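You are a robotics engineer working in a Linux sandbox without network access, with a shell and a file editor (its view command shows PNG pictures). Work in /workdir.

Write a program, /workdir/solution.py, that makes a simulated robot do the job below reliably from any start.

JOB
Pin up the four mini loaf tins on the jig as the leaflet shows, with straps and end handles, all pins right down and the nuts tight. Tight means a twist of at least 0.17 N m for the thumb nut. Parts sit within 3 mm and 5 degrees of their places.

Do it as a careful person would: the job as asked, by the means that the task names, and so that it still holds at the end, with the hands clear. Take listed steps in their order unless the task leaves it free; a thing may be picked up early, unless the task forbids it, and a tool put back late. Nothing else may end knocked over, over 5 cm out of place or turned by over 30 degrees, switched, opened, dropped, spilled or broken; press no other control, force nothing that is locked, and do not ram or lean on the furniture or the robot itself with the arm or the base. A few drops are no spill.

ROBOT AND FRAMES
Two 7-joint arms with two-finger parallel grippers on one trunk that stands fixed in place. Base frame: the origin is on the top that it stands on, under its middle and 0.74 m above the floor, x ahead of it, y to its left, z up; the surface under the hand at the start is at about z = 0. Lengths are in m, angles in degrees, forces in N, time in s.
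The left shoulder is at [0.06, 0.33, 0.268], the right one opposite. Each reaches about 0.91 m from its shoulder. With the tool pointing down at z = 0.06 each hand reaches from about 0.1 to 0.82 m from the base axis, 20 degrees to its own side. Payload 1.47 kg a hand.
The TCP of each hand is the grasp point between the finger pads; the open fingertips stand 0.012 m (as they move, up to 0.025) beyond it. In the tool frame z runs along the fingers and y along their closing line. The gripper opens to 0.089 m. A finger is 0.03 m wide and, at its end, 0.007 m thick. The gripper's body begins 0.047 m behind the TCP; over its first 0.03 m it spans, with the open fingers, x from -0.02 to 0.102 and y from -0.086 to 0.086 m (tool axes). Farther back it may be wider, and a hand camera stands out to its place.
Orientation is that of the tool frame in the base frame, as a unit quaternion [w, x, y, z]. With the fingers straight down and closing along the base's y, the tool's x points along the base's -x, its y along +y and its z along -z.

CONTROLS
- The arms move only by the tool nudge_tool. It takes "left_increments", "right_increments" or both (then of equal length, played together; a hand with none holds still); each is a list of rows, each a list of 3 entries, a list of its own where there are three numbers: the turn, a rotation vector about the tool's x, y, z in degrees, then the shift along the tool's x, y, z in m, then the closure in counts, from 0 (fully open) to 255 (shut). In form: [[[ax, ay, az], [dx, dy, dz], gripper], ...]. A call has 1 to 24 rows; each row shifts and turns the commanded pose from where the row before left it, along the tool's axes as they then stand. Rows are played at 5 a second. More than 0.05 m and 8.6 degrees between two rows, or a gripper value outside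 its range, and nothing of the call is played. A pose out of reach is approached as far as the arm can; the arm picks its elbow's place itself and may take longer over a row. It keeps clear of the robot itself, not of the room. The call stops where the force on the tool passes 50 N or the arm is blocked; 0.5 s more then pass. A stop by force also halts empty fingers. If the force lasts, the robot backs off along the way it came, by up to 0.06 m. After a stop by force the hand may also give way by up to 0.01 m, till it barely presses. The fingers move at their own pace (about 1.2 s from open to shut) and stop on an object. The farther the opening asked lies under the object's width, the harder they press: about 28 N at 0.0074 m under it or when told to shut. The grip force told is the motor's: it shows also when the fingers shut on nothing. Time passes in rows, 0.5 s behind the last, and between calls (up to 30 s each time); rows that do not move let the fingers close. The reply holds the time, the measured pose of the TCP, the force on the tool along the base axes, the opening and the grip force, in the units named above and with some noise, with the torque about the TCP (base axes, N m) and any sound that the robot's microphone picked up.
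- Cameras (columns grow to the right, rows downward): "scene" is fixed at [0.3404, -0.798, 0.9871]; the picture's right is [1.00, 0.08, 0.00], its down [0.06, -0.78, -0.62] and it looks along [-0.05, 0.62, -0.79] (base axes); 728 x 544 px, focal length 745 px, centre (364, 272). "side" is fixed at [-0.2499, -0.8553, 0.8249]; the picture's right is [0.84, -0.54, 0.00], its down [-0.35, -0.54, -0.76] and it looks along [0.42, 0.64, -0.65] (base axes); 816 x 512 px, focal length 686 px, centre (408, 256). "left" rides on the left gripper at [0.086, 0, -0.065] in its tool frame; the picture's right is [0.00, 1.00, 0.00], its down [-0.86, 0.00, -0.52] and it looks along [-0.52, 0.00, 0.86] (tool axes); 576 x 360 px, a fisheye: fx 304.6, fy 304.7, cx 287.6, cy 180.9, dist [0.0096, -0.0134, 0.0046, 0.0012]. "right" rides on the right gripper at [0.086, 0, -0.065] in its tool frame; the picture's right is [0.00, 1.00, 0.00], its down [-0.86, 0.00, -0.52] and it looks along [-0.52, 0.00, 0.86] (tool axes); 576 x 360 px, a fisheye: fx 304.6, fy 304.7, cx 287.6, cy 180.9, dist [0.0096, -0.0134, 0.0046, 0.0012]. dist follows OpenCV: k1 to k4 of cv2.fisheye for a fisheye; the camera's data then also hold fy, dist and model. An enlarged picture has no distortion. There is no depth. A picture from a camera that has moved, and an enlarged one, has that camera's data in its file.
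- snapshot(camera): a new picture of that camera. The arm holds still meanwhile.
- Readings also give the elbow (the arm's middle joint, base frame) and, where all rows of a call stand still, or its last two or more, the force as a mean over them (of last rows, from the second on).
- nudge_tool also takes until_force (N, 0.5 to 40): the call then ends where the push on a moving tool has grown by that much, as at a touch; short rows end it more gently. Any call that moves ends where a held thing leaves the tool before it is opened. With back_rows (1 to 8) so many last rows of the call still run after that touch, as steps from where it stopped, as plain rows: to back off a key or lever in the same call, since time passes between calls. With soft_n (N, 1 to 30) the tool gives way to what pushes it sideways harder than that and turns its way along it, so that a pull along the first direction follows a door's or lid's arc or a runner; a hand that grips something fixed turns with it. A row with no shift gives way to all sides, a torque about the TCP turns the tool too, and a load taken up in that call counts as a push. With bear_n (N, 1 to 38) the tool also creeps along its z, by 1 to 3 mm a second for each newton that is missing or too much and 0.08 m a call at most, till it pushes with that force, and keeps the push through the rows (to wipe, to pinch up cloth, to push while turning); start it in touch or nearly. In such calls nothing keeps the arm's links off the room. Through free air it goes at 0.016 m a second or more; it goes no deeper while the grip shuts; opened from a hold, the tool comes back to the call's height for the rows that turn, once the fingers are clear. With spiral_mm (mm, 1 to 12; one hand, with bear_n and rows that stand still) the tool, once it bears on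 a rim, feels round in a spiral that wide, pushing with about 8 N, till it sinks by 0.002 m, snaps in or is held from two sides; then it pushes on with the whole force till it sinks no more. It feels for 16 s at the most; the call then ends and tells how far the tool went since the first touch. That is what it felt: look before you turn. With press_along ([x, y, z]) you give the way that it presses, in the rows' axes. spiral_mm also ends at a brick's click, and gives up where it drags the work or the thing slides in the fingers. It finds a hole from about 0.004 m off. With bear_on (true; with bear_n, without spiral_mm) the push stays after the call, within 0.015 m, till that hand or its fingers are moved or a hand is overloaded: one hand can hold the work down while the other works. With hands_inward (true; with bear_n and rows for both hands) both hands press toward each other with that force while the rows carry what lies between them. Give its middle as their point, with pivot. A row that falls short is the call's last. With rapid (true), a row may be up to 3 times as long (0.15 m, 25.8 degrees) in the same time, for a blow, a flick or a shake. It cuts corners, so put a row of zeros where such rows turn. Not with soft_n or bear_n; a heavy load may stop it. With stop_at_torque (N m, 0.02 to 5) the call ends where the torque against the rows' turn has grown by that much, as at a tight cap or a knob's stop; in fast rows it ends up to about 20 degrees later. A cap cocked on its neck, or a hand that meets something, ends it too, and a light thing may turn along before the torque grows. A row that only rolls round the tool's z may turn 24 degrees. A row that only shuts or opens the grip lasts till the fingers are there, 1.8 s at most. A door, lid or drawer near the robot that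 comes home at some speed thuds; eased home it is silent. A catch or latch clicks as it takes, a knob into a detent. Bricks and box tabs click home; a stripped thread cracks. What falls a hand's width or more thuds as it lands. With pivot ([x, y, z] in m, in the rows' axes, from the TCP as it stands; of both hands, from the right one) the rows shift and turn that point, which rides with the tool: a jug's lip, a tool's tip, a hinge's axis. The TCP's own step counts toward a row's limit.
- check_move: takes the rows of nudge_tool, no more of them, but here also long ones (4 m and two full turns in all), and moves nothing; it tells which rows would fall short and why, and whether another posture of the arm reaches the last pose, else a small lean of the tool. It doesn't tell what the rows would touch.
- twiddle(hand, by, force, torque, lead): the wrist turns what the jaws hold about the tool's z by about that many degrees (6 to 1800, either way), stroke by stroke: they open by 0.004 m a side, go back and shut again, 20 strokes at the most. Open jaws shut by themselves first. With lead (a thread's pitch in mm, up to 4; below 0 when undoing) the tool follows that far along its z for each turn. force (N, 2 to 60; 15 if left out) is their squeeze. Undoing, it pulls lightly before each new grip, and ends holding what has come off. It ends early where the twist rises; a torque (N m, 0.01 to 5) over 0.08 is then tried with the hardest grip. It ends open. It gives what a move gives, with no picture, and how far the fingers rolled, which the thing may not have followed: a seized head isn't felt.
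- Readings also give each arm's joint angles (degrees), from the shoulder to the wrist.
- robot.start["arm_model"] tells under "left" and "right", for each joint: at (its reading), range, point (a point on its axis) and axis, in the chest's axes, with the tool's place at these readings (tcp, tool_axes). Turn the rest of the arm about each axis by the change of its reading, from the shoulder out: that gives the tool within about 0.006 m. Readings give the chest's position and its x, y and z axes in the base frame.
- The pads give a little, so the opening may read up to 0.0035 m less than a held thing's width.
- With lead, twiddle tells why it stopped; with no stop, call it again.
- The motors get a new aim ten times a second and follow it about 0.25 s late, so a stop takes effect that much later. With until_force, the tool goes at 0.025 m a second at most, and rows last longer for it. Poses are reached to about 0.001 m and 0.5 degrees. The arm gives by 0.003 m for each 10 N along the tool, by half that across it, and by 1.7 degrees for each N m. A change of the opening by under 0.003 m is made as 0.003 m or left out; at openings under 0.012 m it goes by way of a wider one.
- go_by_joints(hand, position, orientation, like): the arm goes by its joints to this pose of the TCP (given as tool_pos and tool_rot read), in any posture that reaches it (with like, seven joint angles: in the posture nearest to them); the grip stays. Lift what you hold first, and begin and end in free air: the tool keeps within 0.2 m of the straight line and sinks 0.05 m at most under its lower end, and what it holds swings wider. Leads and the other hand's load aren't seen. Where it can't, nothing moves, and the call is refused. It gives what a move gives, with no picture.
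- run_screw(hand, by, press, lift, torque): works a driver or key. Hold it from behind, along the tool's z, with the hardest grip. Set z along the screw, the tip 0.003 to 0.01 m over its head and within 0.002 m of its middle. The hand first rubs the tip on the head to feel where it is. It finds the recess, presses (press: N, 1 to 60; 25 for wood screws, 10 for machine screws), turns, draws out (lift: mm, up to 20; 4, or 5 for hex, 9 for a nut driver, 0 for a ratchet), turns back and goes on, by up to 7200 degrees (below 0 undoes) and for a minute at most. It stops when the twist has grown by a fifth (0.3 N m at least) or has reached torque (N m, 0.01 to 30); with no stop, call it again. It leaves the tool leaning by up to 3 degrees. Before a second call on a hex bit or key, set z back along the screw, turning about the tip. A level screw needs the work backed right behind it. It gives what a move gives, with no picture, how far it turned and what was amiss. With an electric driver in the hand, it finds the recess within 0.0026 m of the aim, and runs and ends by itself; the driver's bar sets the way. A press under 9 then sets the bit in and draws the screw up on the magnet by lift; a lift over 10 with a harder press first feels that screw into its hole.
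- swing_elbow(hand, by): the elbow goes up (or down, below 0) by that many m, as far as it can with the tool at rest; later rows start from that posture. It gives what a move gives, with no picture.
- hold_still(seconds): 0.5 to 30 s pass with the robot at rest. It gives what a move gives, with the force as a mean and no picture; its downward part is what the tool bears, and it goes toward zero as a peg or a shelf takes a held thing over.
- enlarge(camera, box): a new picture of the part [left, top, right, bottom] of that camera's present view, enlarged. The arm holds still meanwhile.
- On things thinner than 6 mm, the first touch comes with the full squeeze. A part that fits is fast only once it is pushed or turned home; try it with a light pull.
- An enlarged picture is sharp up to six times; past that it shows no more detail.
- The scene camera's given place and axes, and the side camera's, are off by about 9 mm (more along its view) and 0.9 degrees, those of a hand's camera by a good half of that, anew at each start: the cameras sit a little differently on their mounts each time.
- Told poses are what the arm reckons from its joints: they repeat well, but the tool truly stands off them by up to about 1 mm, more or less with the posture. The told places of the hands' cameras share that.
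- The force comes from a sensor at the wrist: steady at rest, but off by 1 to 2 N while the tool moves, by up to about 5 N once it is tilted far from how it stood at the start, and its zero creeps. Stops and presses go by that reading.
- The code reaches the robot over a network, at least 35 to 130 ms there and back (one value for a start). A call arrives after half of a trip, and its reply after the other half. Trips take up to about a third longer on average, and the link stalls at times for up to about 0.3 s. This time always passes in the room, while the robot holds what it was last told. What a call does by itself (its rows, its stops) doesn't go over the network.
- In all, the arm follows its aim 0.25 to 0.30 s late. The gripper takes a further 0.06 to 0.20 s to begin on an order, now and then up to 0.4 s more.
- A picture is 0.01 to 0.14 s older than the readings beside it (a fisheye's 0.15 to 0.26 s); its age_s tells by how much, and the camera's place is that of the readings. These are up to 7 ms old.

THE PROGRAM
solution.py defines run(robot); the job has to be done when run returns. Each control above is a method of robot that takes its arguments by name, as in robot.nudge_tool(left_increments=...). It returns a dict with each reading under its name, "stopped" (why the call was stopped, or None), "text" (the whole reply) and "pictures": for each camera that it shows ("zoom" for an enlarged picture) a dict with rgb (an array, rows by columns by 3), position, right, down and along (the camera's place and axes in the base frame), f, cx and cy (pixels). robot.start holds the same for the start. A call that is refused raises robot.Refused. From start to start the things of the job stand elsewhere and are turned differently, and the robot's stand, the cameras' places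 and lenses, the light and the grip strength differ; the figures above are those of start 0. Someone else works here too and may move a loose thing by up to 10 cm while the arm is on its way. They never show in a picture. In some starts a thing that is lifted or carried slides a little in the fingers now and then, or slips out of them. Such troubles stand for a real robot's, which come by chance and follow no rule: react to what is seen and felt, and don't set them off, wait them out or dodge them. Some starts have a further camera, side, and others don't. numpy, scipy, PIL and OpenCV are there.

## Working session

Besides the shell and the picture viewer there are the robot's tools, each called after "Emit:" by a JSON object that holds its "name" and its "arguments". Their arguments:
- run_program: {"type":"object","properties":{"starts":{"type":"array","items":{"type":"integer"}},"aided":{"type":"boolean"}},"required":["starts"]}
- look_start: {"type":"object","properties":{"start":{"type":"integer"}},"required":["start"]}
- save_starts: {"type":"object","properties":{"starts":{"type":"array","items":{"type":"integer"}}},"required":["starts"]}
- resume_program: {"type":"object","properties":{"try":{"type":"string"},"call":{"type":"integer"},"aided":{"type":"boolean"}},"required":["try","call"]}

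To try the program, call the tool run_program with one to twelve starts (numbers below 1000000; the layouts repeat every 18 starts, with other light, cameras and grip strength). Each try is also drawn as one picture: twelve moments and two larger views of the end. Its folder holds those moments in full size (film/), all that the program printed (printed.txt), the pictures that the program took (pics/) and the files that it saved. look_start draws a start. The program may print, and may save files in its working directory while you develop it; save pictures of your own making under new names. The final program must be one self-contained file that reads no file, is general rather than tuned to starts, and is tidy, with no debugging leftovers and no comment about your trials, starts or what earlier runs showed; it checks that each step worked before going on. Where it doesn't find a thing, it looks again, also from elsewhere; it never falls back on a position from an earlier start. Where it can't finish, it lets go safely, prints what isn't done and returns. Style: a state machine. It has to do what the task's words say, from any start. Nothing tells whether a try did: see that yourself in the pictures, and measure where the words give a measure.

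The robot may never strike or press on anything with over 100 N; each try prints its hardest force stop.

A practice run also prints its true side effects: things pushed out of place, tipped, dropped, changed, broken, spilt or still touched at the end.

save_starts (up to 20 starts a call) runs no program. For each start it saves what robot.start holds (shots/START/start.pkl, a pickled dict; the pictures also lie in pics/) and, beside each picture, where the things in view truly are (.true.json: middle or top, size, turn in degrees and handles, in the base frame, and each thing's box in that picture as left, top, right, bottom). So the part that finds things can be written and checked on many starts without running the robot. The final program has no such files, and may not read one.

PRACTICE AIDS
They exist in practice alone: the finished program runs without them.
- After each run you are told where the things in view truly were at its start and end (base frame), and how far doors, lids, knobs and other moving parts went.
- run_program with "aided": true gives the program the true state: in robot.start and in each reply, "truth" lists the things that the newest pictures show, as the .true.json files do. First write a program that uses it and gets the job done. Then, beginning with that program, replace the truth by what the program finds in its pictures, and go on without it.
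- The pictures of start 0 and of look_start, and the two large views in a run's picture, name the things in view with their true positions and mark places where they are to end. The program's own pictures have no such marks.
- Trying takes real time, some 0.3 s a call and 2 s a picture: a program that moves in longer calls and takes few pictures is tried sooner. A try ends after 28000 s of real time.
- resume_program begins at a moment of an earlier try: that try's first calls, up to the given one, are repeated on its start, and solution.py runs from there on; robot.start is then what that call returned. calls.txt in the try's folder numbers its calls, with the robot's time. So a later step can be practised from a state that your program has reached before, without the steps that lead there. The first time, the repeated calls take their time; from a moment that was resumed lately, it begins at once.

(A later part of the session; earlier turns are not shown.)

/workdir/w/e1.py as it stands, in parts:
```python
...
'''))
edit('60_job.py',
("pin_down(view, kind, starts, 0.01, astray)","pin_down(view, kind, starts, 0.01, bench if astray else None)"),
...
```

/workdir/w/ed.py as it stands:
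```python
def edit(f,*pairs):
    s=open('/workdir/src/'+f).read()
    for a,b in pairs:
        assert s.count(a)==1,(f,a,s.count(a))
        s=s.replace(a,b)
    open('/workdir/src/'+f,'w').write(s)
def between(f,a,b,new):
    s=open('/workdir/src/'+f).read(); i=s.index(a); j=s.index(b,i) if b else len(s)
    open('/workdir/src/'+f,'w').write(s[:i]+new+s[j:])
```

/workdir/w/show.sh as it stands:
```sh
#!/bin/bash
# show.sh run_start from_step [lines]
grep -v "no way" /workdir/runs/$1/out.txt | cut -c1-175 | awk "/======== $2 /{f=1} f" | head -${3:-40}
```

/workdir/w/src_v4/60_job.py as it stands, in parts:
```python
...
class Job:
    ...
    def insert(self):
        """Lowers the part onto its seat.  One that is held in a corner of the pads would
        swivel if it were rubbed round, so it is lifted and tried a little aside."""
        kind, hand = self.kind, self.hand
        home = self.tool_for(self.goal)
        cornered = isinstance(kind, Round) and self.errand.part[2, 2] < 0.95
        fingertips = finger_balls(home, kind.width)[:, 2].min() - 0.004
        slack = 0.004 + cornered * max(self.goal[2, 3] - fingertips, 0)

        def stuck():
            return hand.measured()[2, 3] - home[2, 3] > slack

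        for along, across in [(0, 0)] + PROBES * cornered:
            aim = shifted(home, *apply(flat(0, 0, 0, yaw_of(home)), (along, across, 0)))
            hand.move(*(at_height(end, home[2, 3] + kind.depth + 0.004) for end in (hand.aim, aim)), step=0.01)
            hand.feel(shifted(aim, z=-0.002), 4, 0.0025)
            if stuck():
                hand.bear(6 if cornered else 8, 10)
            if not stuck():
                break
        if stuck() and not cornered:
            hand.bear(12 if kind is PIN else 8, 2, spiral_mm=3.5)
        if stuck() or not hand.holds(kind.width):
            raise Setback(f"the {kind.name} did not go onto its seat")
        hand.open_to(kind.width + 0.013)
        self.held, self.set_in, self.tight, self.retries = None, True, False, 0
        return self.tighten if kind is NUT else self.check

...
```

Emit:
{"name": "run_program", "arguments": {"starts": [1,11]}}

```text
start 1: the program ran to its end; ended at 348 s after 227 calls; force stops 0; side effects: tack pin is still touched; picture: runs/019_start1/film.png
truly, at the start (base frame, m): mini loaf tin middle [0.094, 0.236, 0.021], turned 98.0 degrees; mini loaf tin middle [0.25, 0.453, 0.021], turned 32.0 degrees; mini loaf tin middle [0.381, 0.308, 0.021], turned -80.0 degrees; mini loaf tin middle [0.459, 0.402, 0.021], turned -82.0 degrees; flat strap middle [0.418, 0.05, 0.015], turned -90.0 degrees; flat strap middle [0.466, 0.05, 0.015], turned -90.0 degrees; tack pin middle [0.195, -0.205, 0.025], turned -90.0 degrees; tack pin middle [0.195, -0.25, 0.025], turned -90.0 degrees; tack pin middle [0.238, -0.205, 0.025], turned -90.0 degrees; tack pin middle [0.238, -0.25, 0.025], turned -90.0 degrees; tack pin middle [0.281, -0.205, 0.025], turned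 -90.0 degrees; tack pin middle [0.281, -0.25, 0.025], turned -90.0 degrees; tack pin middle [0.324, -0.205, 0.025], turned -90.0 degrees; tack pin middle [0.324, -0.25, 0.025], turned -90.0 degrees; end handle middle [0.478, -0.229, 0.009], turned -82.0 degrees; end handle middle [0.415, -0.327, 0.009], turned -101.0 degrees
truly, at the end (base frame, m): mini loaf tin middle [0.299, 0.167, 0.039], turned 90.0 degrees; mini loaf tin middle [0.3, 0.09, 0.039], turned -90.0 degrees; mini loaf tin middle [0.3, -0.067, 0.039], turned -90.0 degrees; mini loaf tin middle [0.3, 0.011, 0.039], turned -90.0 degrees; flat strap middle [0.268, 0.051, 0.061], turned -90.0 degrees; flat strap middle [0.332, 0.05, 0.061], turned -90.0 degrees; tack pin middle [0.195, -0.205, 0.025], turned -90.0 degrees; tack pin middle [0.195, -0.25, 0.025], turned -90.0 degrees; tack pin middle [0.238, -0.205, 0.025], turned -90.0 degrees; tack pin middle [0.238, -0.25, 0.025], turned -90.0 degrees; tack pin middle [0.267, -0.066, 0.091], turned -90.0 degrees; tack pin middle [0.281, -0.25, 0.025], turned -90.0 degrees; tack pin middle [0.324, -0.205, 0.025], turned -90.0 degrees; tack pin middle [0.324, -0.25, 0.025], turned -90.0 degrees; end handle middle [0.478, -0.229, 0.009], turned -82.0 degrees; end handle middle [0.415, -0.327, 0.009], turned -101.0 degrees
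  96.7 #58 recover !!!!!!!! the left arm did not get there (stopped in row 5 (left hand): the held thing left the tool; the commanded pose is now the measured one)
 238.6 #146 recover !!!!!!!! the tin lay where it could not be gripped
TypeError: can't multiply sequence by non-int of type 'numpy.bool'
END t 347.9

start 11: the program ran to its end; ended at 284 s after 195 calls; force stops 0; side effects: tack pin is still touched; picture: runs/019_start11/film.png
truly, at the start (base frame, m): mini loaf tin middle [0.098, 0.213, 0.021], turned 77.0 degrees; mini loaf tin middle [0.223, 0.396, 0.021], turned -107.0 degrees; mini loaf tin middle [0.458, 0.328, 0.021], turned -111.0 degrees; mini loaf tin middle [0.425, 0.484, 0.021], turned -141.0 degrees; flat strap middle [0.416, 0.053, 0.015], turned -91.0 degrees; flat strap middle [0.466, 0.05, 0.015], turned -90.0 degrees; tack pin middle [0.195, -0.205, 0.025], turned -90.0 degrees; tack pin middle [0.195, -0.25, 0.025], turned -90.0 degrees; tack pin middle [0.238, -0.205, 0.025], turned -90.0 degrees; tack pin middle [0.238, -0.25, 0.025], turned -90.0 degrees; tack pin middle [0.281, -0.205, 0.025], turned -90.0 degrees; tack pin middle [0.281, -0.25, 0.025], turned -90.0 degrees; tack pin middle [0.324, -0.205, 0.025], turned -90.0 degrees; tack pin middle [0.324, -0.25, 0.025], turned -90.0 degrees; end handle middle [0.432, -0.227, 0.009], turned -80.0 degrees; end handle middle [0.436, -0.327, 0.009], turned -65.0 degrees
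truly, at the end (base frame, m): mini loaf tin middle [0.3, 0.168, 0.039], turned 90.0 degrees; mini loaf tin middle [0.3, 0.09, 0.039], turned -90.0 degrees; mini loaf tin middle [0.3, -0.067, 0.039], turned -90.0 degrees; mini loaf tin middle [0.3, 0.011, 0.039], turned 90.0 degrees; flat strap middle [0.268, 0.05, 0.061], turned -90.0 degrees; flat strap middle [0.332, 0.05, 0.061], turned -90.0 degrees; tack pin middle [0.195, -0.205, 0.025], turned -90.0 degrees; tack pin middle [0.195, -0.25, 0.025], turned -90.0 degrees; tack pin middle [0.238, -0.205, 0.025], turned -90.0 degrees; tack pin middle [0.238, -0.25, 0.025], turned -90.0 degrees; tack pin middle [0.267, -0.067, 0.092], turned -90.0 degrees; tack pin middle [0.281, -0.25, 0.025], turned -90.0 degrees; tack pin middle [0.324, -0.205, 0.025], turned -90.0 degrees; tack pin middle [0.324, -0.25, 0.025], turned -90.0 degrees; end handle middle [0.432, -0.227, 0.009], turned -80.0 degrees; end handle middle [0.436, -0.327, 0.009], turned -65.0 degrees
TypeError: can't multiply sequence by non-int of type 'numpy.bool'
END t 283.8
```

```bash
cd /workdir/w; python3 - <<'E'
from ed import *
edit('60_job.py',("cornered = isinstance(kind, Round) and self.errand.part[2, 2] < 0.95","cornered = isinstance(kind, Round) and not self.errand.part[2, 2] > 0.95"))
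E
grep -n "\] \* \|PROBES \*\|leans \*\|ways \*" ../src/*.py; cd ..; w/build.sh dev "DROPS={'end handle':1,'thumb nut':2}; SKIP=True; LOOSE_NUTS=True"; w/show.sh 019_start1 0 150 | grep -v "^      #" | head -70
```

```text
../src/20_view.py:45:    return np.stack([lens["f"] * x * scale + lens["cx"],
../src/20_view.py:101:    points = first + np.linspace(0, 1, count)[:, None] * (last - first)
../src/20_view.py:113:    return pixels, along[..., ::-1] * [1, -1]
../src/20_view.py:121:    agreement = field[..., 0] * (nx * nx - ny * ny) + field[..., 1] * 2 * nx * ny
../src/20_view.py:129:    across = pixels[:, None] + steps[:, None] * normals[:, None]
../src/20_view.py:130:    along = normals[:, None, ::-1] * [1, -1]
../src/20_view.py:141:    return steps[best + 1] + 0.5 * fine, merit[rows, best] * view.shows(pixels)
../src/20_view.py:156:        return prior @ pose(values[:3] * spread[:3], values[3:] * spread[3:])
../src/20_view.py:167:            weights = outline[:, 6] * strength / (1 + misfit ** 2)
../src/25_arm.py:48:        elbow, wrist, out = points[3], points[5], axes[3] * np.sign(points[0, 1])
../src/25_arm.py:49:        backward = -angles[1] * np.sign(np.cos(np.radians(angles[2])))
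../src/25_arm.py:52:                         (*wrist + 0.27 * axes[4] * np.sign(axes[4] @ (elbow - wrist)) + 0.08 * out, 0.048),
../src/25_arm.py:53:                         (*wrist + 0.065 * axes[5] * np.sign(points[0, 1]), 0.042), (*wrist, 0.075)])
../src/30_hand.py:44:        joint = self.read("joint angles")[6] * (1 if self.side == "left" else -1)
../src/30_hand.py:132:        stopped = self.play(poses + poses[-1:] * settle)
../src/30_hand.py:160:        self.play([self.aim] * rows + list(way), bear_n=force,
../src/40_jig.py:55:    x, y, z = np.moveaxis(eye + np.linspace(0.3, 1, 30).reshape(-1, *[1] * rays.ndim) * rays, -1, 0)
../src/40_jig.py:65:    spread = np.array([0.006] * 3 + [0.8] * 3 + [0.03, 0.03, 0.001, 5])
../src/45_parts.py:75:                for lean in [(0, 0)] + self.leans * astray]
../src/45_parts.py:134:        along = np.linspace(-0.04, 0.04, 81)[:, None, None] * eye / np.linalg.norm(eye)
../src/45_parts.py:143:        return [flat(0, 0, 0, turn) @ pose(turn=(0, lean, 0)) for turn, lean in [(0, 0)] + ways * astray]
../src/50_seeing.py:58:    x, y = np.meshgrid(*[np.arange(-count, count + 1) * step] * 2)
../src/50_seeing.py:144:        spread = (0.005, 0.005, 0.005, 5, *[0.25 / kind.half[0]] * 2)
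../src/50_seeing.py:199:    swivel = 0.1 / kind.half[0] * isinstance(kind, Flat)
../src/50_seeing.py:208:    doubts = [0, 0.03] + [0.1 if isinstance(kind, Flat) else 0.2] * 3
../src/55_bench.py:152:        down = [(x, entry + 0.06 * np.sign(goal_y - entry), skim), (x, goal_y, skim)] * bool(abs(goal_y - entry) > 0.08)
../src/57_plans.py:42:        sight = as_balls(middle + np.linspace(0.1, 0.6, 8)[:, None] * (eye - middle))
../src/57_plans.py:136:                spots = [(0, middle - 0.4 * kind.half[1] * ahead)]
../src/57_plans.py:139:                    spots.append((2.5 - 2 * abs(along), middle + 0.7 * np.sign(along) * kind.half[0] * part[:3, 0]))
../src/60_job.py:338:        for along, across in [(0, 0)] + PROBES * cornered:
2056 solution.py
  70.3 #44 next_step ======== 0 tin [ 0.    -0.117]
  70.3 #44 search 
  75.1 #48 approach 
  90.8 #55 grasp left part (0.083 0.259 z-0 l0 y10) facing 10 lean 0 cost 1.66 -> seat 0 0 
  96.7 #58 recover !!!!!!!! the left arm did not get there (stopped in row 5 (left hand): the held thing left the tool; the commanded pose is now the measured one)
 100.6 #62 search 
 103.7 #70 approach 
 113.7 #75 grasp left part (0.082 0.259 z-1 l1 y12) facing 12 lean 1 cost 1.66 -> seat 0 0 
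 120.6 #78 carry w 0.0501 f 26.8
 134.7 #86 check [0.3016, -0.0682, 0.065]
 136.5 #88 next_step ======== 1 tin [ 0.    -0.039]
 136.5 #88 approach 
 143.4 #93 grasp left part (0.160 0.353 z-1 l0 y8) facing 8 lean 0 cost 1.84 -> seat 0 0 
 150.6 #96 carry w 0.0501 f 26.7
 164.2 #103 check [0.3013, 0.0099, 0.0634]
 166.0 #105 next_step ======== 2 tin [0.    0.039]
 166.0 #105 approach 
 173.5 #110 grasp left part (-0.050 0.405 z-2 l1 y-238) facing 122 lean 1 cost 2.17 -> seat 0 0 
 180.6 #113 carry w 0.0487 f 23.1
 198.9 #123 check [0.3013, 0.0885, 0.0698]
 200.7 #125 next_step ======== 3 tin [0.    0.117]
 200.7 #125 approach 
 207.2 #132 drag 
 238.6 #146 recover !!!!!!!! the tin lay where it could not be gripped
 241.7 #149 search 
 246.6 #154 approach 
 254.0 #160 grasp right part (-0.148 0.130 z-0 l0 y4) facing 4 lean 0 cost 1.14 -> seat 0 0 
 261.2 #163 carry w 0.0496 f 27.2
 271.6 #170 check [0.2982, 0.1669, 0.0635]
 273.4 #172 next_step ======== 4 strap [-0.032  0.   ]
 273.4 #172 search 
 278.1 #176 approach 
 284.7 #181 grasp right part (0.118 0.000 z14 l0 y-270) facing 90 lean 0 cost 0.64 -> seat 90 0 
 289.5 #184 carry w 0.0199 f 27.8
 299.2 #191 check [0.2674, 0.0508, 0.0826]
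 300.8 #193 next_step ======== 5 strap [0.032 0.   ]
 300.8 #193 approach 
 305.2 #198 grasp right part (0.166 0.000 z14 l0 y-270) facing 90 lean 0 cost 0.76 -> seat 90 0 
 309.8 #201 carry w 0.0199 f 27.6
 319.3 #208 check [0.3317, 0.0514, 0.0829]
 320.9 #210 next_step ======== 6 pin [-0.032 -0.117]
 320.9 #210 search 
 332.0 #215 approach 
 338.0 #220 grasp left part (-0.019 -0.257 z25 l0 y-225) facing -45 lean -0 cost 0.57 -> seat -45 0 
 342.2 #223 carry w 0.0137 f 28.4
Traceback (most recent call last):
  File "solution.py", line 2051, in run
    try: _run(robot)
         ~~~~^^^^^^^
  File "solution.py", line 1912, in run
    Job(robot).run()
    ~~~~~~~~~~~~~~^^
  File "solution.py", line 1497, in run
    state = state()
  File "solution.py", line 1974, in new
    try: return old(self)
                ~~~^^^^^^
  File "solution.py", line 1797, in insert
    for along, across in [(0, 0)] + PROBES * cornered:
                                    ~~~~~~~^~~~~~~~~~
TypeError: can't multiply sequence by non-int of type 'numpy.bool'
END t 347.9
```

Emit:
{"name": "run_program", "arguments": {"starts": [1,11]}}

```text
start 1: the program ran to its end; ended at 776 s after 579 calls; force stops 0; side effects: none; picture: runs/020_start1/film.png
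truly, at the start (base frame, m): mini loaf tin middle [0.094, 0.236, 0.021], turned 98.0 degrees; mini loaf tin middle [0.25, 0.453, 0.021], turned 32.0 degrees; mini loaf tin middle [0.381, 0.308, 0.021], turned -80.0 degrees; mini loaf tin middle [0.459, 0.402, 0.021], turned -82.0 degrees; flat strap middle [0.418, 0.05, 0.015], turned -90.0 degrees; flat strap middle [0.466, 0.05, 0.015], turned -90.0 degrees; tack pin middle [0.195, -0.205, 0.025], turned -90.0 degrees; tack pin middle [0.195, -0.25, 0.025], turned -90.0 degrees; tack pin middle [0.238, -0.205, 0.025], turned -90.0 degrees; tack pin middle [0.238, -0.25, 0.025], turned -90.0 degrees; tack pin middle [0.281, -0.205, 0.025], turned -90.0 degrees; tack pin middle [0.281, -0.25, 0.025], turned -90.0 degrees; tack pin middle [0.324, -0.205, 0.025], turned -90.0 degrees; tack pin middle [0.324, -0.25, 0.025], turned -90.0 degrees; end handle middle [0.478, -0.229, 0.009], turned -82.0 degrees; end handle middle [0.415, -0.327, 0.009], turned -101.0 degrees
truly, at the end (base frame, m): mini loaf tin middle [0.3, 0.168, 0.039], turned 90.0 degrees; mini loaf tin middle [0.3, 0.088, 0.039], turned -90.0 degrees; mini loaf tin middle [0.3, -0.067, 0.039], turned -90.0 degrees; mini loaf tin middle [0.3, 0.012, 0.039], turned -90.0 degrees; flat strap middle [0.268, 0.05, 0.061], turned -90.0 degrees; flat strap middle [0.332, 0.051, 0.061], turned -90.0 degrees; tack pin middle [0.203, -0.22, 0.032], turned -134.0 degrees; tack pin middle [0.195, -0.25, 0.025], turned -90.0 degrees; tack pin middle [0.25, -0.212, 0.032], turned -135.0 degrees; tack pin middle [0.238, -0.25, 0.025], turned -90.0 degrees; tack pin middle [0.268, -0.067, 0.063], turned -76.0 degrees; tack pin middle [0.305, -0.275, 0.024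], turned 132.0 degrees; tack pin middle [0.414, -0.248, 0.007], turned 75.0 degrees; tack pin middle [0.19, -0.147, 0.007], turned -51.0 degrees; end handle middle [0.478, -0.229, 0.009], turned -82.0 degrees; end handle middle [0.415, -0.327, 0.009], turned -101.0 degrees
 695.6 #523 recover !!!!!!!! the left arm did not get there (it fell short)
 724.6 #535 recover !!!!!!!! the pin did not go onto its seat
 728.5 #539 recover !!!!!!!! the left arm did not get there (it fell short)
 730.4 #541 recover !!!!!!!! the left arm did not get there (it fell short)
 738.5 #547 recover !!!!!!!! the pin had to be gripped afresh
 766.1 #573 give_up !!!!!!!! the left arm did not get there (it fell short)
Stopped because the left arm did not get there (it fell short). Not done: 8 x pin, 2 x end handle, 4 x thumb nut
END t 775.7

start 11: the program ran to its end; ended at 831 s after 583 calls; force stops 0; side effects: none; picture: runs/020_start11/film.png
truly, at the start (base frame, m): mini loaf tin middle [0.098, 0.213, 0.021], turned 77.0 degrees; mini loaf tin middle [0.223, 0.396, 0.021], turned -107.0 degrees; mini loaf tin middle [0.458, 0.328, 0.021], turned -111.0 degrees; mini loaf tin middle [0.425, 0.484, 0.021], turned -141.0 degrees; flat strap middle [0.416, 0.053, 0.015], turned -91.0 degrees; flat strap middle [0.466, 0.05, 0.015], turned -90.0 degrees; tack pin middle [0.195, -0.205, 0.025], turned -90.0 degrees; tack pin middle [0.195, -0.25, 0.025], turned -90.0 degrees; tack pin middle [0.238, -0.205, 0.025], turned -90.0 degrees; tack pin middle [0.238, -0.25, 0.025], turned -90.0 degrees; tack pin middle [0.281, -0.205, 0.025], turned -90.0 degrees; tack pin middle [0.281, -0.25, 0.025], turned -90.0 degrees; tack pin middle [0.324, -0.205, 0.025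], turned -90.0 degrees; tack pin middle [0.324, -0.25, 0.025], turned -90.0 degrees; end handle middle [0.432, -0.227, 0.009], turned -80.0 degrees; end handle middle [0.436, -0.327, 0.009], turned -65.0 degrees
truly, at the end (base frame, m): mini loaf tin middle [0.3, 0.167, 0.039], turned 90.0 degrees; mini loaf tin middle [0.3, 0.089, 0.039], turned -90.0 degrees; mini loaf tin middle [0.3, -0.067, 0.039], turned -90.0 degrees; mini loaf tin middle [0.301, 0.011, 0.039], turned 90.0 degrees; flat strap middle [0.268, 0.05, 0.061], turned -90.0 degrees; flat strap middle [0.333, 0.05, 0.061], turned -90.0 degrees; tack pin middle [0.332, 0.01, 0.063], turned -45.0 degrees; tack pin middle [0.332, 0.166, 0.063], turned -45.0 degrees; tack pin middle [0.268, 0.011, 0.063], turned -90.0 degrees; tack pin middle [0.268, 0.167, 0.063], turned -45.0 degrees; tack pin middle [0.268, -0.067, 0.063], turned -90.0 degrees; tack pin middle [0.268, 0.089, 0.063], turned -90.0 degrees; tack pin middle [0.332, -0.067, 0.063], turned -90.0 degrees; tack pin middle [0.332, 0.088, 0.063], turned -45.0 degrees; end handle middle [0.301, 0.229, 0.071], turned 91.0 degrees; end handle middle [0.3, -0.129, 0.071], turned -89.0 degrees
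 529.9 #373 recover !!!!!!!! forced drop
 638.2 #447 recover !!!!!!!! forced drop
 693.1 #491 recover !!!!!!!! forced drop
 803.0 #563 recover !!!!!!!! the right arm did not get there (it fell short)
END t 831.4
```

```bash
cd /workdir; w/show.sh 020_start1 6 400 | cut -c1-200 | head -190
```

```text
 396.8 #287 next_step ======== 6 pin [-0.032 -0.117]
 396.8 #287 search 
      #291 spot (-0.019 -0.257 z25 l0 y0) (0.023 -0.257 z25 l0 y0) (-0.062 -0.257 z25 l0 y0) (-0.104 -0.257 z25 l0 y0) (-0.062 -0.302 z25 l0 y0) (0.023 -0.302 z25 l0 y0) (-0.1
 406.4 #291 approach 
      #291 to_seat 330 errands [('l', 0.6), ('l', 0.6), ('l', 0.6)]
      #296 look 0.89 d [ 0.8  0.  -0. ]  
 412.9 #297 grasp left part (-0.019 -0.257 z25 l0 y-225) facing -45 lean -0 cost 0.58 -> seat -45 -0 
 417.3 #300 carry w 0.0137 f 28.0
      #303 in_grip 0.78 d [ 1.  -0.  -1.4] [-0.5 -0.3  0. ] 
      #303 sight_socket [0.1 0.2]
      #306 nudge_tool {'until_force': 4} [0.2689, -0.0682, 0.0922] F [0.1, -0.9, 1.1] w 0.0137 row 11 (left): touch 
 428.1 #307 check [0.2686, -0.0673, 0.0922]
      #311 nudge_tool {'until_force': 6} [0.2686, -0.0683, 0.1077] F [-0.1, -0.5, 0.7] w 0.0048 row 8 (left): touch 
      #312 touch_top 2.1
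 435.2 #312 recover !!!!!!!! the pin was not right down
 437.7 #315 check [0.2682, -0.0677, 0.1651]
      #319 nudge_tool {'until_force': 12} [0.2695, -0.068, 0.1077] F [-0.2, 0.4, 1.7] w 0.0039 row 9 (left): touch 
      #320 touch_top 2.1
 445.1 #320 recover !!!!!!!! the pin was not right down
 447.6 #323 check [0.2689, -0.0674, 0.1654]
      #327 nudge_tool {'until_force': 18} [0.2693, -0.0682, 0.1075] F [-0.2, 0.1, 1.6] w 0.0039 row 9 (left): touch 
      #328 touch_top 1.9
 455.4 #328 recover !!!!!!!! the pin was not right down
 458.0 #331 search 
      #339 spot (-0.104 -0.254 z25 l0 y0) (-0.033 -0.118 z60 l180 y180)
 461.9 #339 approach 
      #339 to_seat 286 errands [('l', 0.6), ('l', 0.6), ('l', 0.6)]
      #343 look 0.90 d [ 0.1  0.2 -0. ] (-0.062 -0.257 z25 l0 y-225) 
 472.5 #344 grasp left part (-0.062 -0.257 z25 l0 y-225) facing -45 lean -0 cost 0.60 -> seat -45 0 
 477.5 #347 carry w 0.0137 f 28.2
 480.2 #349 recover !!!!!!!! the left arm did not get there (it fell short)
 482.0 #351 carry w 0.0137 f 28.5
      #354 in_grip -0.11 d [ -1.2  -0.2 -10.6] [ 0.3  0.2 -0. ] 
 483.7 #354 recover !!!!!!!! the pin was not made out between the fingers
 486.4 #356 carry w 0.0137 f 28.4
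      #359 in_grip -0.19 d [-1.  -0.1  1.8] [-0.7  0.2 -0. ] 
 488.1 #359 recover !!!!!!!! the pin was not made out between the fingers
 490.8 #361 carry w 0.0137 f 28.3
 493.5 #363 lay_by 
      #364 nudge_tool {'until_force': 3} [0.239, -0.2078, 0.0709] F [-0.3, 0.0, 0.6] w 0.0137 row 7 (left): touch 
 496.9 #365 recover !!!!!!!! the pin had to be gripped afresh
 498.2 #367 search 
      #382 spot (-0.063 -0.301 z25 l0 y0) (0.022 -0.256 z25 l0 y0) (0.022 -0.301 z25 l0 y0) (-0.105 -0.301 z25 l0 y0) (-0.020 -0.301 z25 l0 y0) (-0.105 -0.256 z25 l0 y0) (-0.0
 503.9 #382 approach 
      #382 to_seat 261 errands [('l', -2.0), ('r', -2.0), ('l', -2.0)]
      #386 look 0.79 d [ 1.7 10.9 -9.4] (-0.033 -0.125 z68 l9 y90) 
      #388 look 0.79 d [0.6 2.4 0.1] (-0.032 -0.122 z68 l9 y90) 
 522.5 #389 grasp left part (-0.032 -0.122 z68 l9 y90) facing 270 lean 9 cost -2.03 -> seat -90 18 
 527.1 #392 carry w 0.0132 f 28.6
      #395 in_grip 0.48 d [-1.1  0.4 -2.4] [ 0.6  1.2 -0. ] 
      #395 sight_socket [-0.2 -1.1]
      #398 nudge_tool {'until_force': 4} [0.2689, -0.0639, 0.0988] F [1.1, -3.4, -2.7] w 0.0132 row 10 (left): touch 
      #400 nudge_tool {'bear_n': 12, 'spiral_mm': 3.5} [0.2677, -0.0679, 0.0953] F [4.5, 1.1, 7.6] w 0.0132 None ['the left tool went since the first touch:[-0.0016, -0.0032, 
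 555.2 #401 check [0.2678, -0.0678, 0.0953]
      #405 nudge_tool {'until_force': 6} [0.2687, -0.0689, 0.1076] F [-0.1, 0.1, 0.7] w 0.0048 row 7 (left): touch 
      #406 touch_top 2.0
 562.5 #406 recover !!!!!!!! the pin was not right down
 565.0 #409 check [0.2684, -0.0689, 0.1657]
      #413 nudge_tool {'until_force': 12} [0.2688, -0.0691, 0.1076] F [-0.3, -0.2, 0.9] w 0.0036 row 9 (left): touch 
      #414 touch_top 2.0
 572.5 #414 recover !!!!!!!! the pin was not right down
 575.0 #417 check [0.2683, -0.069, 0.1653]
      #422 touch_top 1.6
 582.6 #422 recover !!!!!!!! the pin was not right down
 585.1 #425 search 
      #433 spot (-0.104 -0.254 z25 l0 y0) (-0.032 -0.118 z60 l180 y180)
 589.2 #433 approach 
      #433 to_seat 249 errands [('l', 0.6), ('l', 0.6), ('l', 0.6)]
      #437 look 0.88 d [ 2.3 -0.3 -0. ] (0.024 -0.257 z25 l0 y-225) 
 600.5 #438 grasp left part (0.024 -0.257 z25 l0 y-225) facing -45 lean -0 cost 0.60 -> seat -45 0 
 605.3 #441 carry w 0.0137 f 27.6
 608.1 #443 recover !!!!!!!! the left arm did not get there (it fell short)
 609.9 #445 carry w 0.0137 f 27.5
 611.6 #447 recover !!!!!!!! the left arm did not get there (it fell short)
 613.4 #449 carry w 0.0137 f 27.6
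      #452 in_grip -0.11 d [-0.7 -0.2  1.5] [-0.5  0.6 -0. ] 
 615.1 #452 recover !!!!!!!! the pin was not made out between the fingers
 617.7 #454 carry w 0.0137 f 27.6
 620.6 #456 lay_by 
      #457 nudge_tool {'until_force': 3} [0.3251, -0.207, 0.0697] F [0.0, -0.3, 0.4] w 0.0137 row 8 (left): touch 
 623.9 #458 recover !!!!!!!! the pin had to be gripped afresh
 625.2 #460 search 
      #476 spot (-0.104 -0.301 z25 l0 y0) (-0.104 -0.256 z25 l0 y0) (-0.033 -0.117 z60 l180 y180) (-0.062 -0.301 z25 l0 y0) (0.023 -0.300 z25 l0 y0) (-0.040 -0.272 z25 l90 y13
 630.6 #476 approach 
      #476 to_seat 208 errands [('l', 0.7), ('l', 0.7), ('l', 0.7)]
      #480 look 0.91 d [-1.  -0.7 -0. ] (-0.105 -0.257 z25 l0 y-225) 
 648.2 #481 grasp left part (-0.105 -0.257 z25 l0 y-225) facing -45 lean -0 cost 0.70 -> seat -45 0 
 653.4 #484 carry w 0.0137 f 28.3
 656.2 #486 recover !!!!!!!! the left arm did not get there (it fell short)
 658.0 #488 recover !!!!!!!! the left arm did not get there (it fell short)
 659.8 #490 carry w 0.0137 f 27.2
 661.5 #492 recover !!!!!!!! the left arm did not get there (it fell short)
 663.3 #494 carry w 0.0137 f 27.6
 666.3 #496 lay_by 
      #497 nudge_tool {'until_force': 3} [0.1957, -0.208, 0.0695] F [-0.1, -0.4, 0.5] w 0.0137 row 8 (left): touch 
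 669.7 #498 recover !!!!!!!! the pin had to be gripped afresh
 671.0 #500 search 
      #513 spot (0.022 -0.301 z25 l0 y0) (-0.106 -0.300 z25 l0 y0) (-0.021 -0.301 z25 l0 y0) (-0.063 -0.301 z25 l0 y0) (-0.089 -0.280 z25 l90 y136) (0.099 -0.295 z-0 l90 y-14)
 675.5 #513 approach 
      #513 to_seat 149 errands [('l', 0.8), ('l', 0.8), ('l', 0.8)]
      #517 look 0.90 d [ 2.2 -1.2 -0. ] (-0.019 -0.302 z25 l0 y-225) 
 687.7 #518 grasp left part (-0.019 -0.302 z25 l0 y-225) facing -45 lean -0 cost 0.75 -> seat -45 -0 
 692.6 #521 carry w 0.0137 f 27.7
 695.6 #523 recover !!!!!!!! the left arm did not get there (it fell short)
 697.4 #525 carry w 0.0137 f 27.7
      #528 in_grip 0.93 d [0.1 0.1 5.7] [ -0.5 -22.2   0. ] 
      #528 sight_socket [0. 0.]
      #530 in_grip 0.75 d [ 2.  -0.1 -3. ] [-0.3 -4.3  0. ] 
      #530 sight_socket [0. 0.]
      #533 nudge_tool {'until_force': 4} [0.2613, -0.0612, 0.111] F [-1.8, 0.1, 0.9] w 0.0132 row 3 (left): touch 
      #535 nudge_tool {'bear_n': 12, 'spiral_mm': 3.5} [0.2564, -0.065, 0.1088] F [-2.1, 0.4, 8.8] w 0.0132 None ['the left tool went since the first touch:[-0.0056, -0.0037, 
 724.6 #535 recover !!!!!!!! the pin did not go onto its seat
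 726.5 #537 carry w 0.0132 f 27.4
 728.5 #539 recover !!!!!!!! the left arm did not get there (it fell short)
 730.4 #541 recover !!!!!!!! the left arm did not get there (it fell short)
 732.2 #543 carry w 0.0132 f 28.0
 735.4 #545 lay_by 
      #546 nudge_tool {'until_force': 3} [0.2762, -0.2457, 0.0685] F [-0.3, -0.6, 0.9] w 0.0132 row 7 (left): touch 
 738.5 #547 recover !!!!!!!! the pin had to be gripped afresh
 739.8 #549 search 
      #562 spot (0.023 -0.301 z25 l0 y0) (-0.105 -0.301 z25 l0 y0) (-0.088 -0.280 z25 l90 y136) (-0.041 -0.273 z25 l90 y136) (-0.062 -0.301 z25 l0 y0) (0.099 -0.295 z-0 l90 y-
 744.1 #562 approach 
      #562 to_seat 105 errands [('r', 0.8), ('l', 0.8), ('l', 1.0)]
      #567 look 0.90 d [-0.9 -0.6 -0. ] (0.022 -0.302 z25 l0 y45) 
 758.0 #568 grasp left part (0.022 -0.302 z25 l0 y45) facing 225 lean -0 cost 0.82 -> seat 225 -0 
 763.2 #571 carry w 0.0137 f 27.8
 766.1 #573 give_up !!!!!!!! the left arm did not get there (it fell short)
Stopped because the left arm did not get there (it fell short). Not done: 8 x pin, 2 x end handle, 4 x thumb nut
 766.1 #573 retreat 
      #574 nudge_tool {'until_force': 3} [0.269, -0.0706, 0.1247] F [0.0, -0.2, 0.0] w 0.0132 row 3 (left): touch 
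END t 775.7
```

```bash
cd /workdir; w/show.sh 020_start11 14 200 | cut -c1-200
```

```text
 504.8 #356 next_step ======== 14 end handle [ 0.    -0.176]
 504.8 #356 search 
      #360 spot (0.135 -0.374 z-0 l0 y-155) (0.132 -0.275 z-0 l0 y-170)
 510.4 #360 approach 
      #360 to_seat 24 errands [('r', 0.8), ('r', 1.1), ('l', 1.3)]
      #365 look 0.97 d [-0.6 -1.  -0. ]  
 519.9 #366 grasp right part (0.131 -0.275 z-0 l0 y-171) facing 9 lean 0 cost 0.75 -> seat -0 0 
 524.9 #369 carry w 0.0024 f 24.9
      FORCED DROP at [ 0.1134 -0.1752  0.0901] share 0.73
 529.9 #373 recover !!!!!!!! forced drop
 533.1 #377 search 
      #389 spot (0.111 -0.153 z1 l11 y-171) (0.136 -0.373 z-0 l0 y-156) (0.073 0.124 z-5 l59 y-3)
 537.1 #389 approach 
      #389 to_seat 18 errands [('l', 0.8), ('l', 1.1), ('r', 1.1)]
      #393 look 0.97 d [-0.6 -1.6 -0. ] (0.135 -0.375 z-0 l0 y-156) 
 553.2 #394 grasp right part (0.135 -0.375 z-0 l0 y-156) facing 24 lean 0 cost 1.12 -> seat -0 0 
 559.1 #397 carry w 0.0024 f 24.4
      #400 in_grip 0.81 d [-0.1  0.1  1.3] [-0.1  0.  -0.6] 
      #403 nudge_tool {'until_force': 4} [0.3015, -0.1438, 0.0927] F [0.0, 0.2, 0.7] w 0.0024 row 10 (right): touch 
 569.9 #404 check [0.3015, -0.1438, 0.0926]
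      #406 look 0.61 d [-0.7 -0.2 -0. ]  
 571.4 #406 next_step ======== 15 end handle [0.    0.176]
 571.4 #406 approach 
      #406 to_seat 6 errands [('l', 1.9), ('r', 2.5), ('r', 2.6)]
      #415 look 0.94 d [-1.3  0.2 -0.1] (0.110 -0.154 z0 l11 y-171) 
 592.1 #416 grasp left part (0.110 -0.154 z0 l11 y-171) facing 9 lean 8 cost 3.20 -> seat 180 15 
 598.0 #419 carry w 0.0024 f 24.4
      #423 in_grip 0.74 d [-0.1  0.1  0.9] [-0.1  0.2 -0.4] 
      #426 nudge_tool {'until_force': 4} [0.2975, 0.2432, 0.0958] F [0.2, 0.7, 0.8] w 0.0024 row 10 (left): touch 
 613.6 #427 check [0.2975, 0.2432, 0.0957]
      #429 look 0.60 d [0.6 0.7 0. ]  
 615.2 #429 next_step ======== 16 thumb nut [-0.032 -0.176]
 615.2 #429 search 
      #434 spot (0.024 -0.355 z4 l0 y0) (-0.062 -0.355 z4 l0 y0) (-0.019 -0.355 z4 l0 y0) (-0.105 -0.355 z4 l0 y0)
 622.2 #434 approach 
      #434 to_seat 157 errands [('r', 0.8), ('l', 1.1), ('l', 1.1)]
      #439 look 0.80 d [-0.3  0.3 -0. ]  
 628.9 #440 grasp left part (-0.062 -0.355 z4 l0 y-180) facing 0 lean -0 cost 1.11 -> seat 0 -0 
 633.0 #443 carry w 0.0248 f 28.0
      FORCED DROP at [-0.1158 -0.1763  0.0209] share 0.60
 638.2 #447 recover !!!!!!!! forced drop
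 641.6 #451 search 
      #456 spot (-0.116 -0.176 z0 l0 y0)
 647.1 #456 approach 
      #456 to_seat 162 errands [('l', 0.4), ('l', 0.4), ('l', 0.4)]
      #460 look 0.92 d [-0.1 -0.1 -0. ] (-0.116 -0.176 z-0 l0 y0) 
 652.8 #461 grasp left part (-0.116 -0.176 z-0 l0 y90) facing 270 lean -0 cost 0.36 -> seat -90 -0 
 657.9 #464 carry w 0.0237 f 28.0
      #467 in_grip 0.82 d [ 0.4  0.1 -1. ] [ 0.1 -0.1 -0. ] 
      #467 sight_socket [-0.5  0.3]
      #470 nudge_tool {'until_force': 4} [0.268, -0.1261, 0.1146] F [0.1, 0.5, 0.3] w 0.0237 row 6 (left): touch 
 666.5 #471 tighten 
      #476 nudge_tool {'until_force': 6} [0.2675, -0.126, 0.1227] F [-0.1, 0.4, 1.0] w 0.0043 row 8 (left): touch 
      #477 touch_top 0.3
      proud 0.00027993688196306654
 673.7 #477 next_step ======== 17 thumb nut [ 0.032 -0.176]
 673.7 #477 approach 
      #477 to_seat 118 errands [('r', 0.8), ('l', 1.2), ('r', 1.3)]
      #483 look 0.78 d [-0.2 -0.8 -0. ] (0.024 -0.356 z4 l0 y-180) 
 685.0 #484 grasp right part (0.024 -0.356 z4 l0 y-180) facing 0 lean -0 cost 0.75 -> seat 45 -0 
 689.7 #487 carry w 0.0248 f 28.1
      FORCED DROP at [ 0.0391 -0.3474  0.0403] share 0.06
 693.1 #491 recover !!!!!!!! forced drop
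 696.5 #495 search 
      #502 spot (-0.104 -0.355 z4 l0 y0) (0.064 -0.351 z4 l73 y152) (-0.019 -0.355 z4 l0 y0)
 699.5 #502 approach 
      #502 to_seat 73 errands [('l', 1.1), ('l', 1.1), ('l', 1.2)]
      #506 look 0.90 d [-0.6  0.2 -0. ] (-0.019 -0.355 z4 l0 y-225) 
 708.1 #507 grasp right part (-0.019 -0.355 z4 l0 y-225) facing -45 lean -15 cost 1.29 -> seat -0 -15 
 713.2 #510 carry w 0.0248 f 27.8
      #513 in_grip 0.83 d [-0.3  0.4 -0.2] [-0.2  0.1 -0. ] 
      #513 sight_socket [-0.2 -0. ]
      #516 nudge_tool {'until_force': 4} [0.3388, -0.1266, 0.1135] F [-0.4, 0.2, 0.6] w 0.0244 row 6 (right): touch 
 723.2 #517 tighten 
      #522 nudge_tool {'until_force': 6} [0.3329, -0.1263, 0.1231] F [-0.6, -0.2, 1.1] w 0.0048 row 8 (right): touch 
      #523 touch_top 0.3
      proud 0.0002624623555340655
 730.6 #523 next_step ======== 18 thumb nut [-0.032  0.176]
 730.6 #523 approach 
      #523 to_seat 27 errands [('l', 3.3), ('l', 3.5), ('l', 3.5)]
      #528 look 0.93 d [-0.7  0.4 -0. ] (-0.105 -0.355 z4 l0 y0) 
 742.4 #529 grasp left part (-0.105 -0.355 z4 l0 y-180) facing 0 lean -15 cost 3.29 -> seat 45 -15 
 747.4 #532 carry w 0.0248 f 28.0
      #536 in_grip 0.91 d [ 0.8 -0.2 -0.4] [-0.7  0.1 -0. ] 
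      #536 sight_socket [ 1.  -0.6]
      #539 nudge_tool {'until_force': 4} [0.2749, 0.2303, 0.1227] F [-0.6, 0.2, 0.7] w 0.0248 row 4 (left): touch 
      #541 nudge_tool {'bear_n': 8, 'spiral_mm': 3.5} [0.2726, 0.2319, 0.1133] F [0.6, 0.2, 0.5] w 0.0252 row 2 (left): it sank and bears again, or is held from two sides ['th
 766.8 #542 tighten 
      #547 nudge_tool {'until_force': 6} [0.2682, 0.2244, 0.1228] F [-0.7, 0.3, 0.8] w 0.0043 row 8 (left): touch 
      #548 touch_top 0.4
      proud 0.0003799368819630694
 774.3 #548 next_step ======== 19 thumb nut [0.032 0.176]
 774.3 #548 approach 
      #548 to_seat 3 errands [('r', 5.9), ('r', 6.5)]
      #556 look 0.91 d [-0.9  0.1 -4.1] (0.063 -0.351 z-0 l73 y151) 
 789.6 #557 grasp right part (0.063 -0.351 z-0 l73 y151) facing 151 lean 45 cost 5.89 -> seat 180 -28 
 794.6 #560 carry w 0.0248 f 27.8
 803.0 #563 recover !!!!!!!! the right arm did not get there (it fell short)
 804.8 #565 carry w 0.0248 f 27.7
      #568 in_grip 0.81 d [-0.5  0.  -0.4] [-0.8  2.1  0. ] 
      #568 sight_socket [ 0.2 -0.2]
      #571 nudge_tool {'until_force': 4} [0.3219, 0.2251, 0.1099] F [-0.2, -0.4, 0.1] w 0.0248 row 6 (right): touch 
 812.1 #572 tighten 
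      #577 nudge_tool {'until_force': 6} [0.3344, 0.2257, 0.1229] F [0.0, 0.3, 0.4] w 0.0041 row 9 (right): touch 
      #578 touch_top 0.1
      proud 6.246235553405977e-05
 820.3 #578 next_step 
 820.3 #578 retreat 
END t 831.4
```

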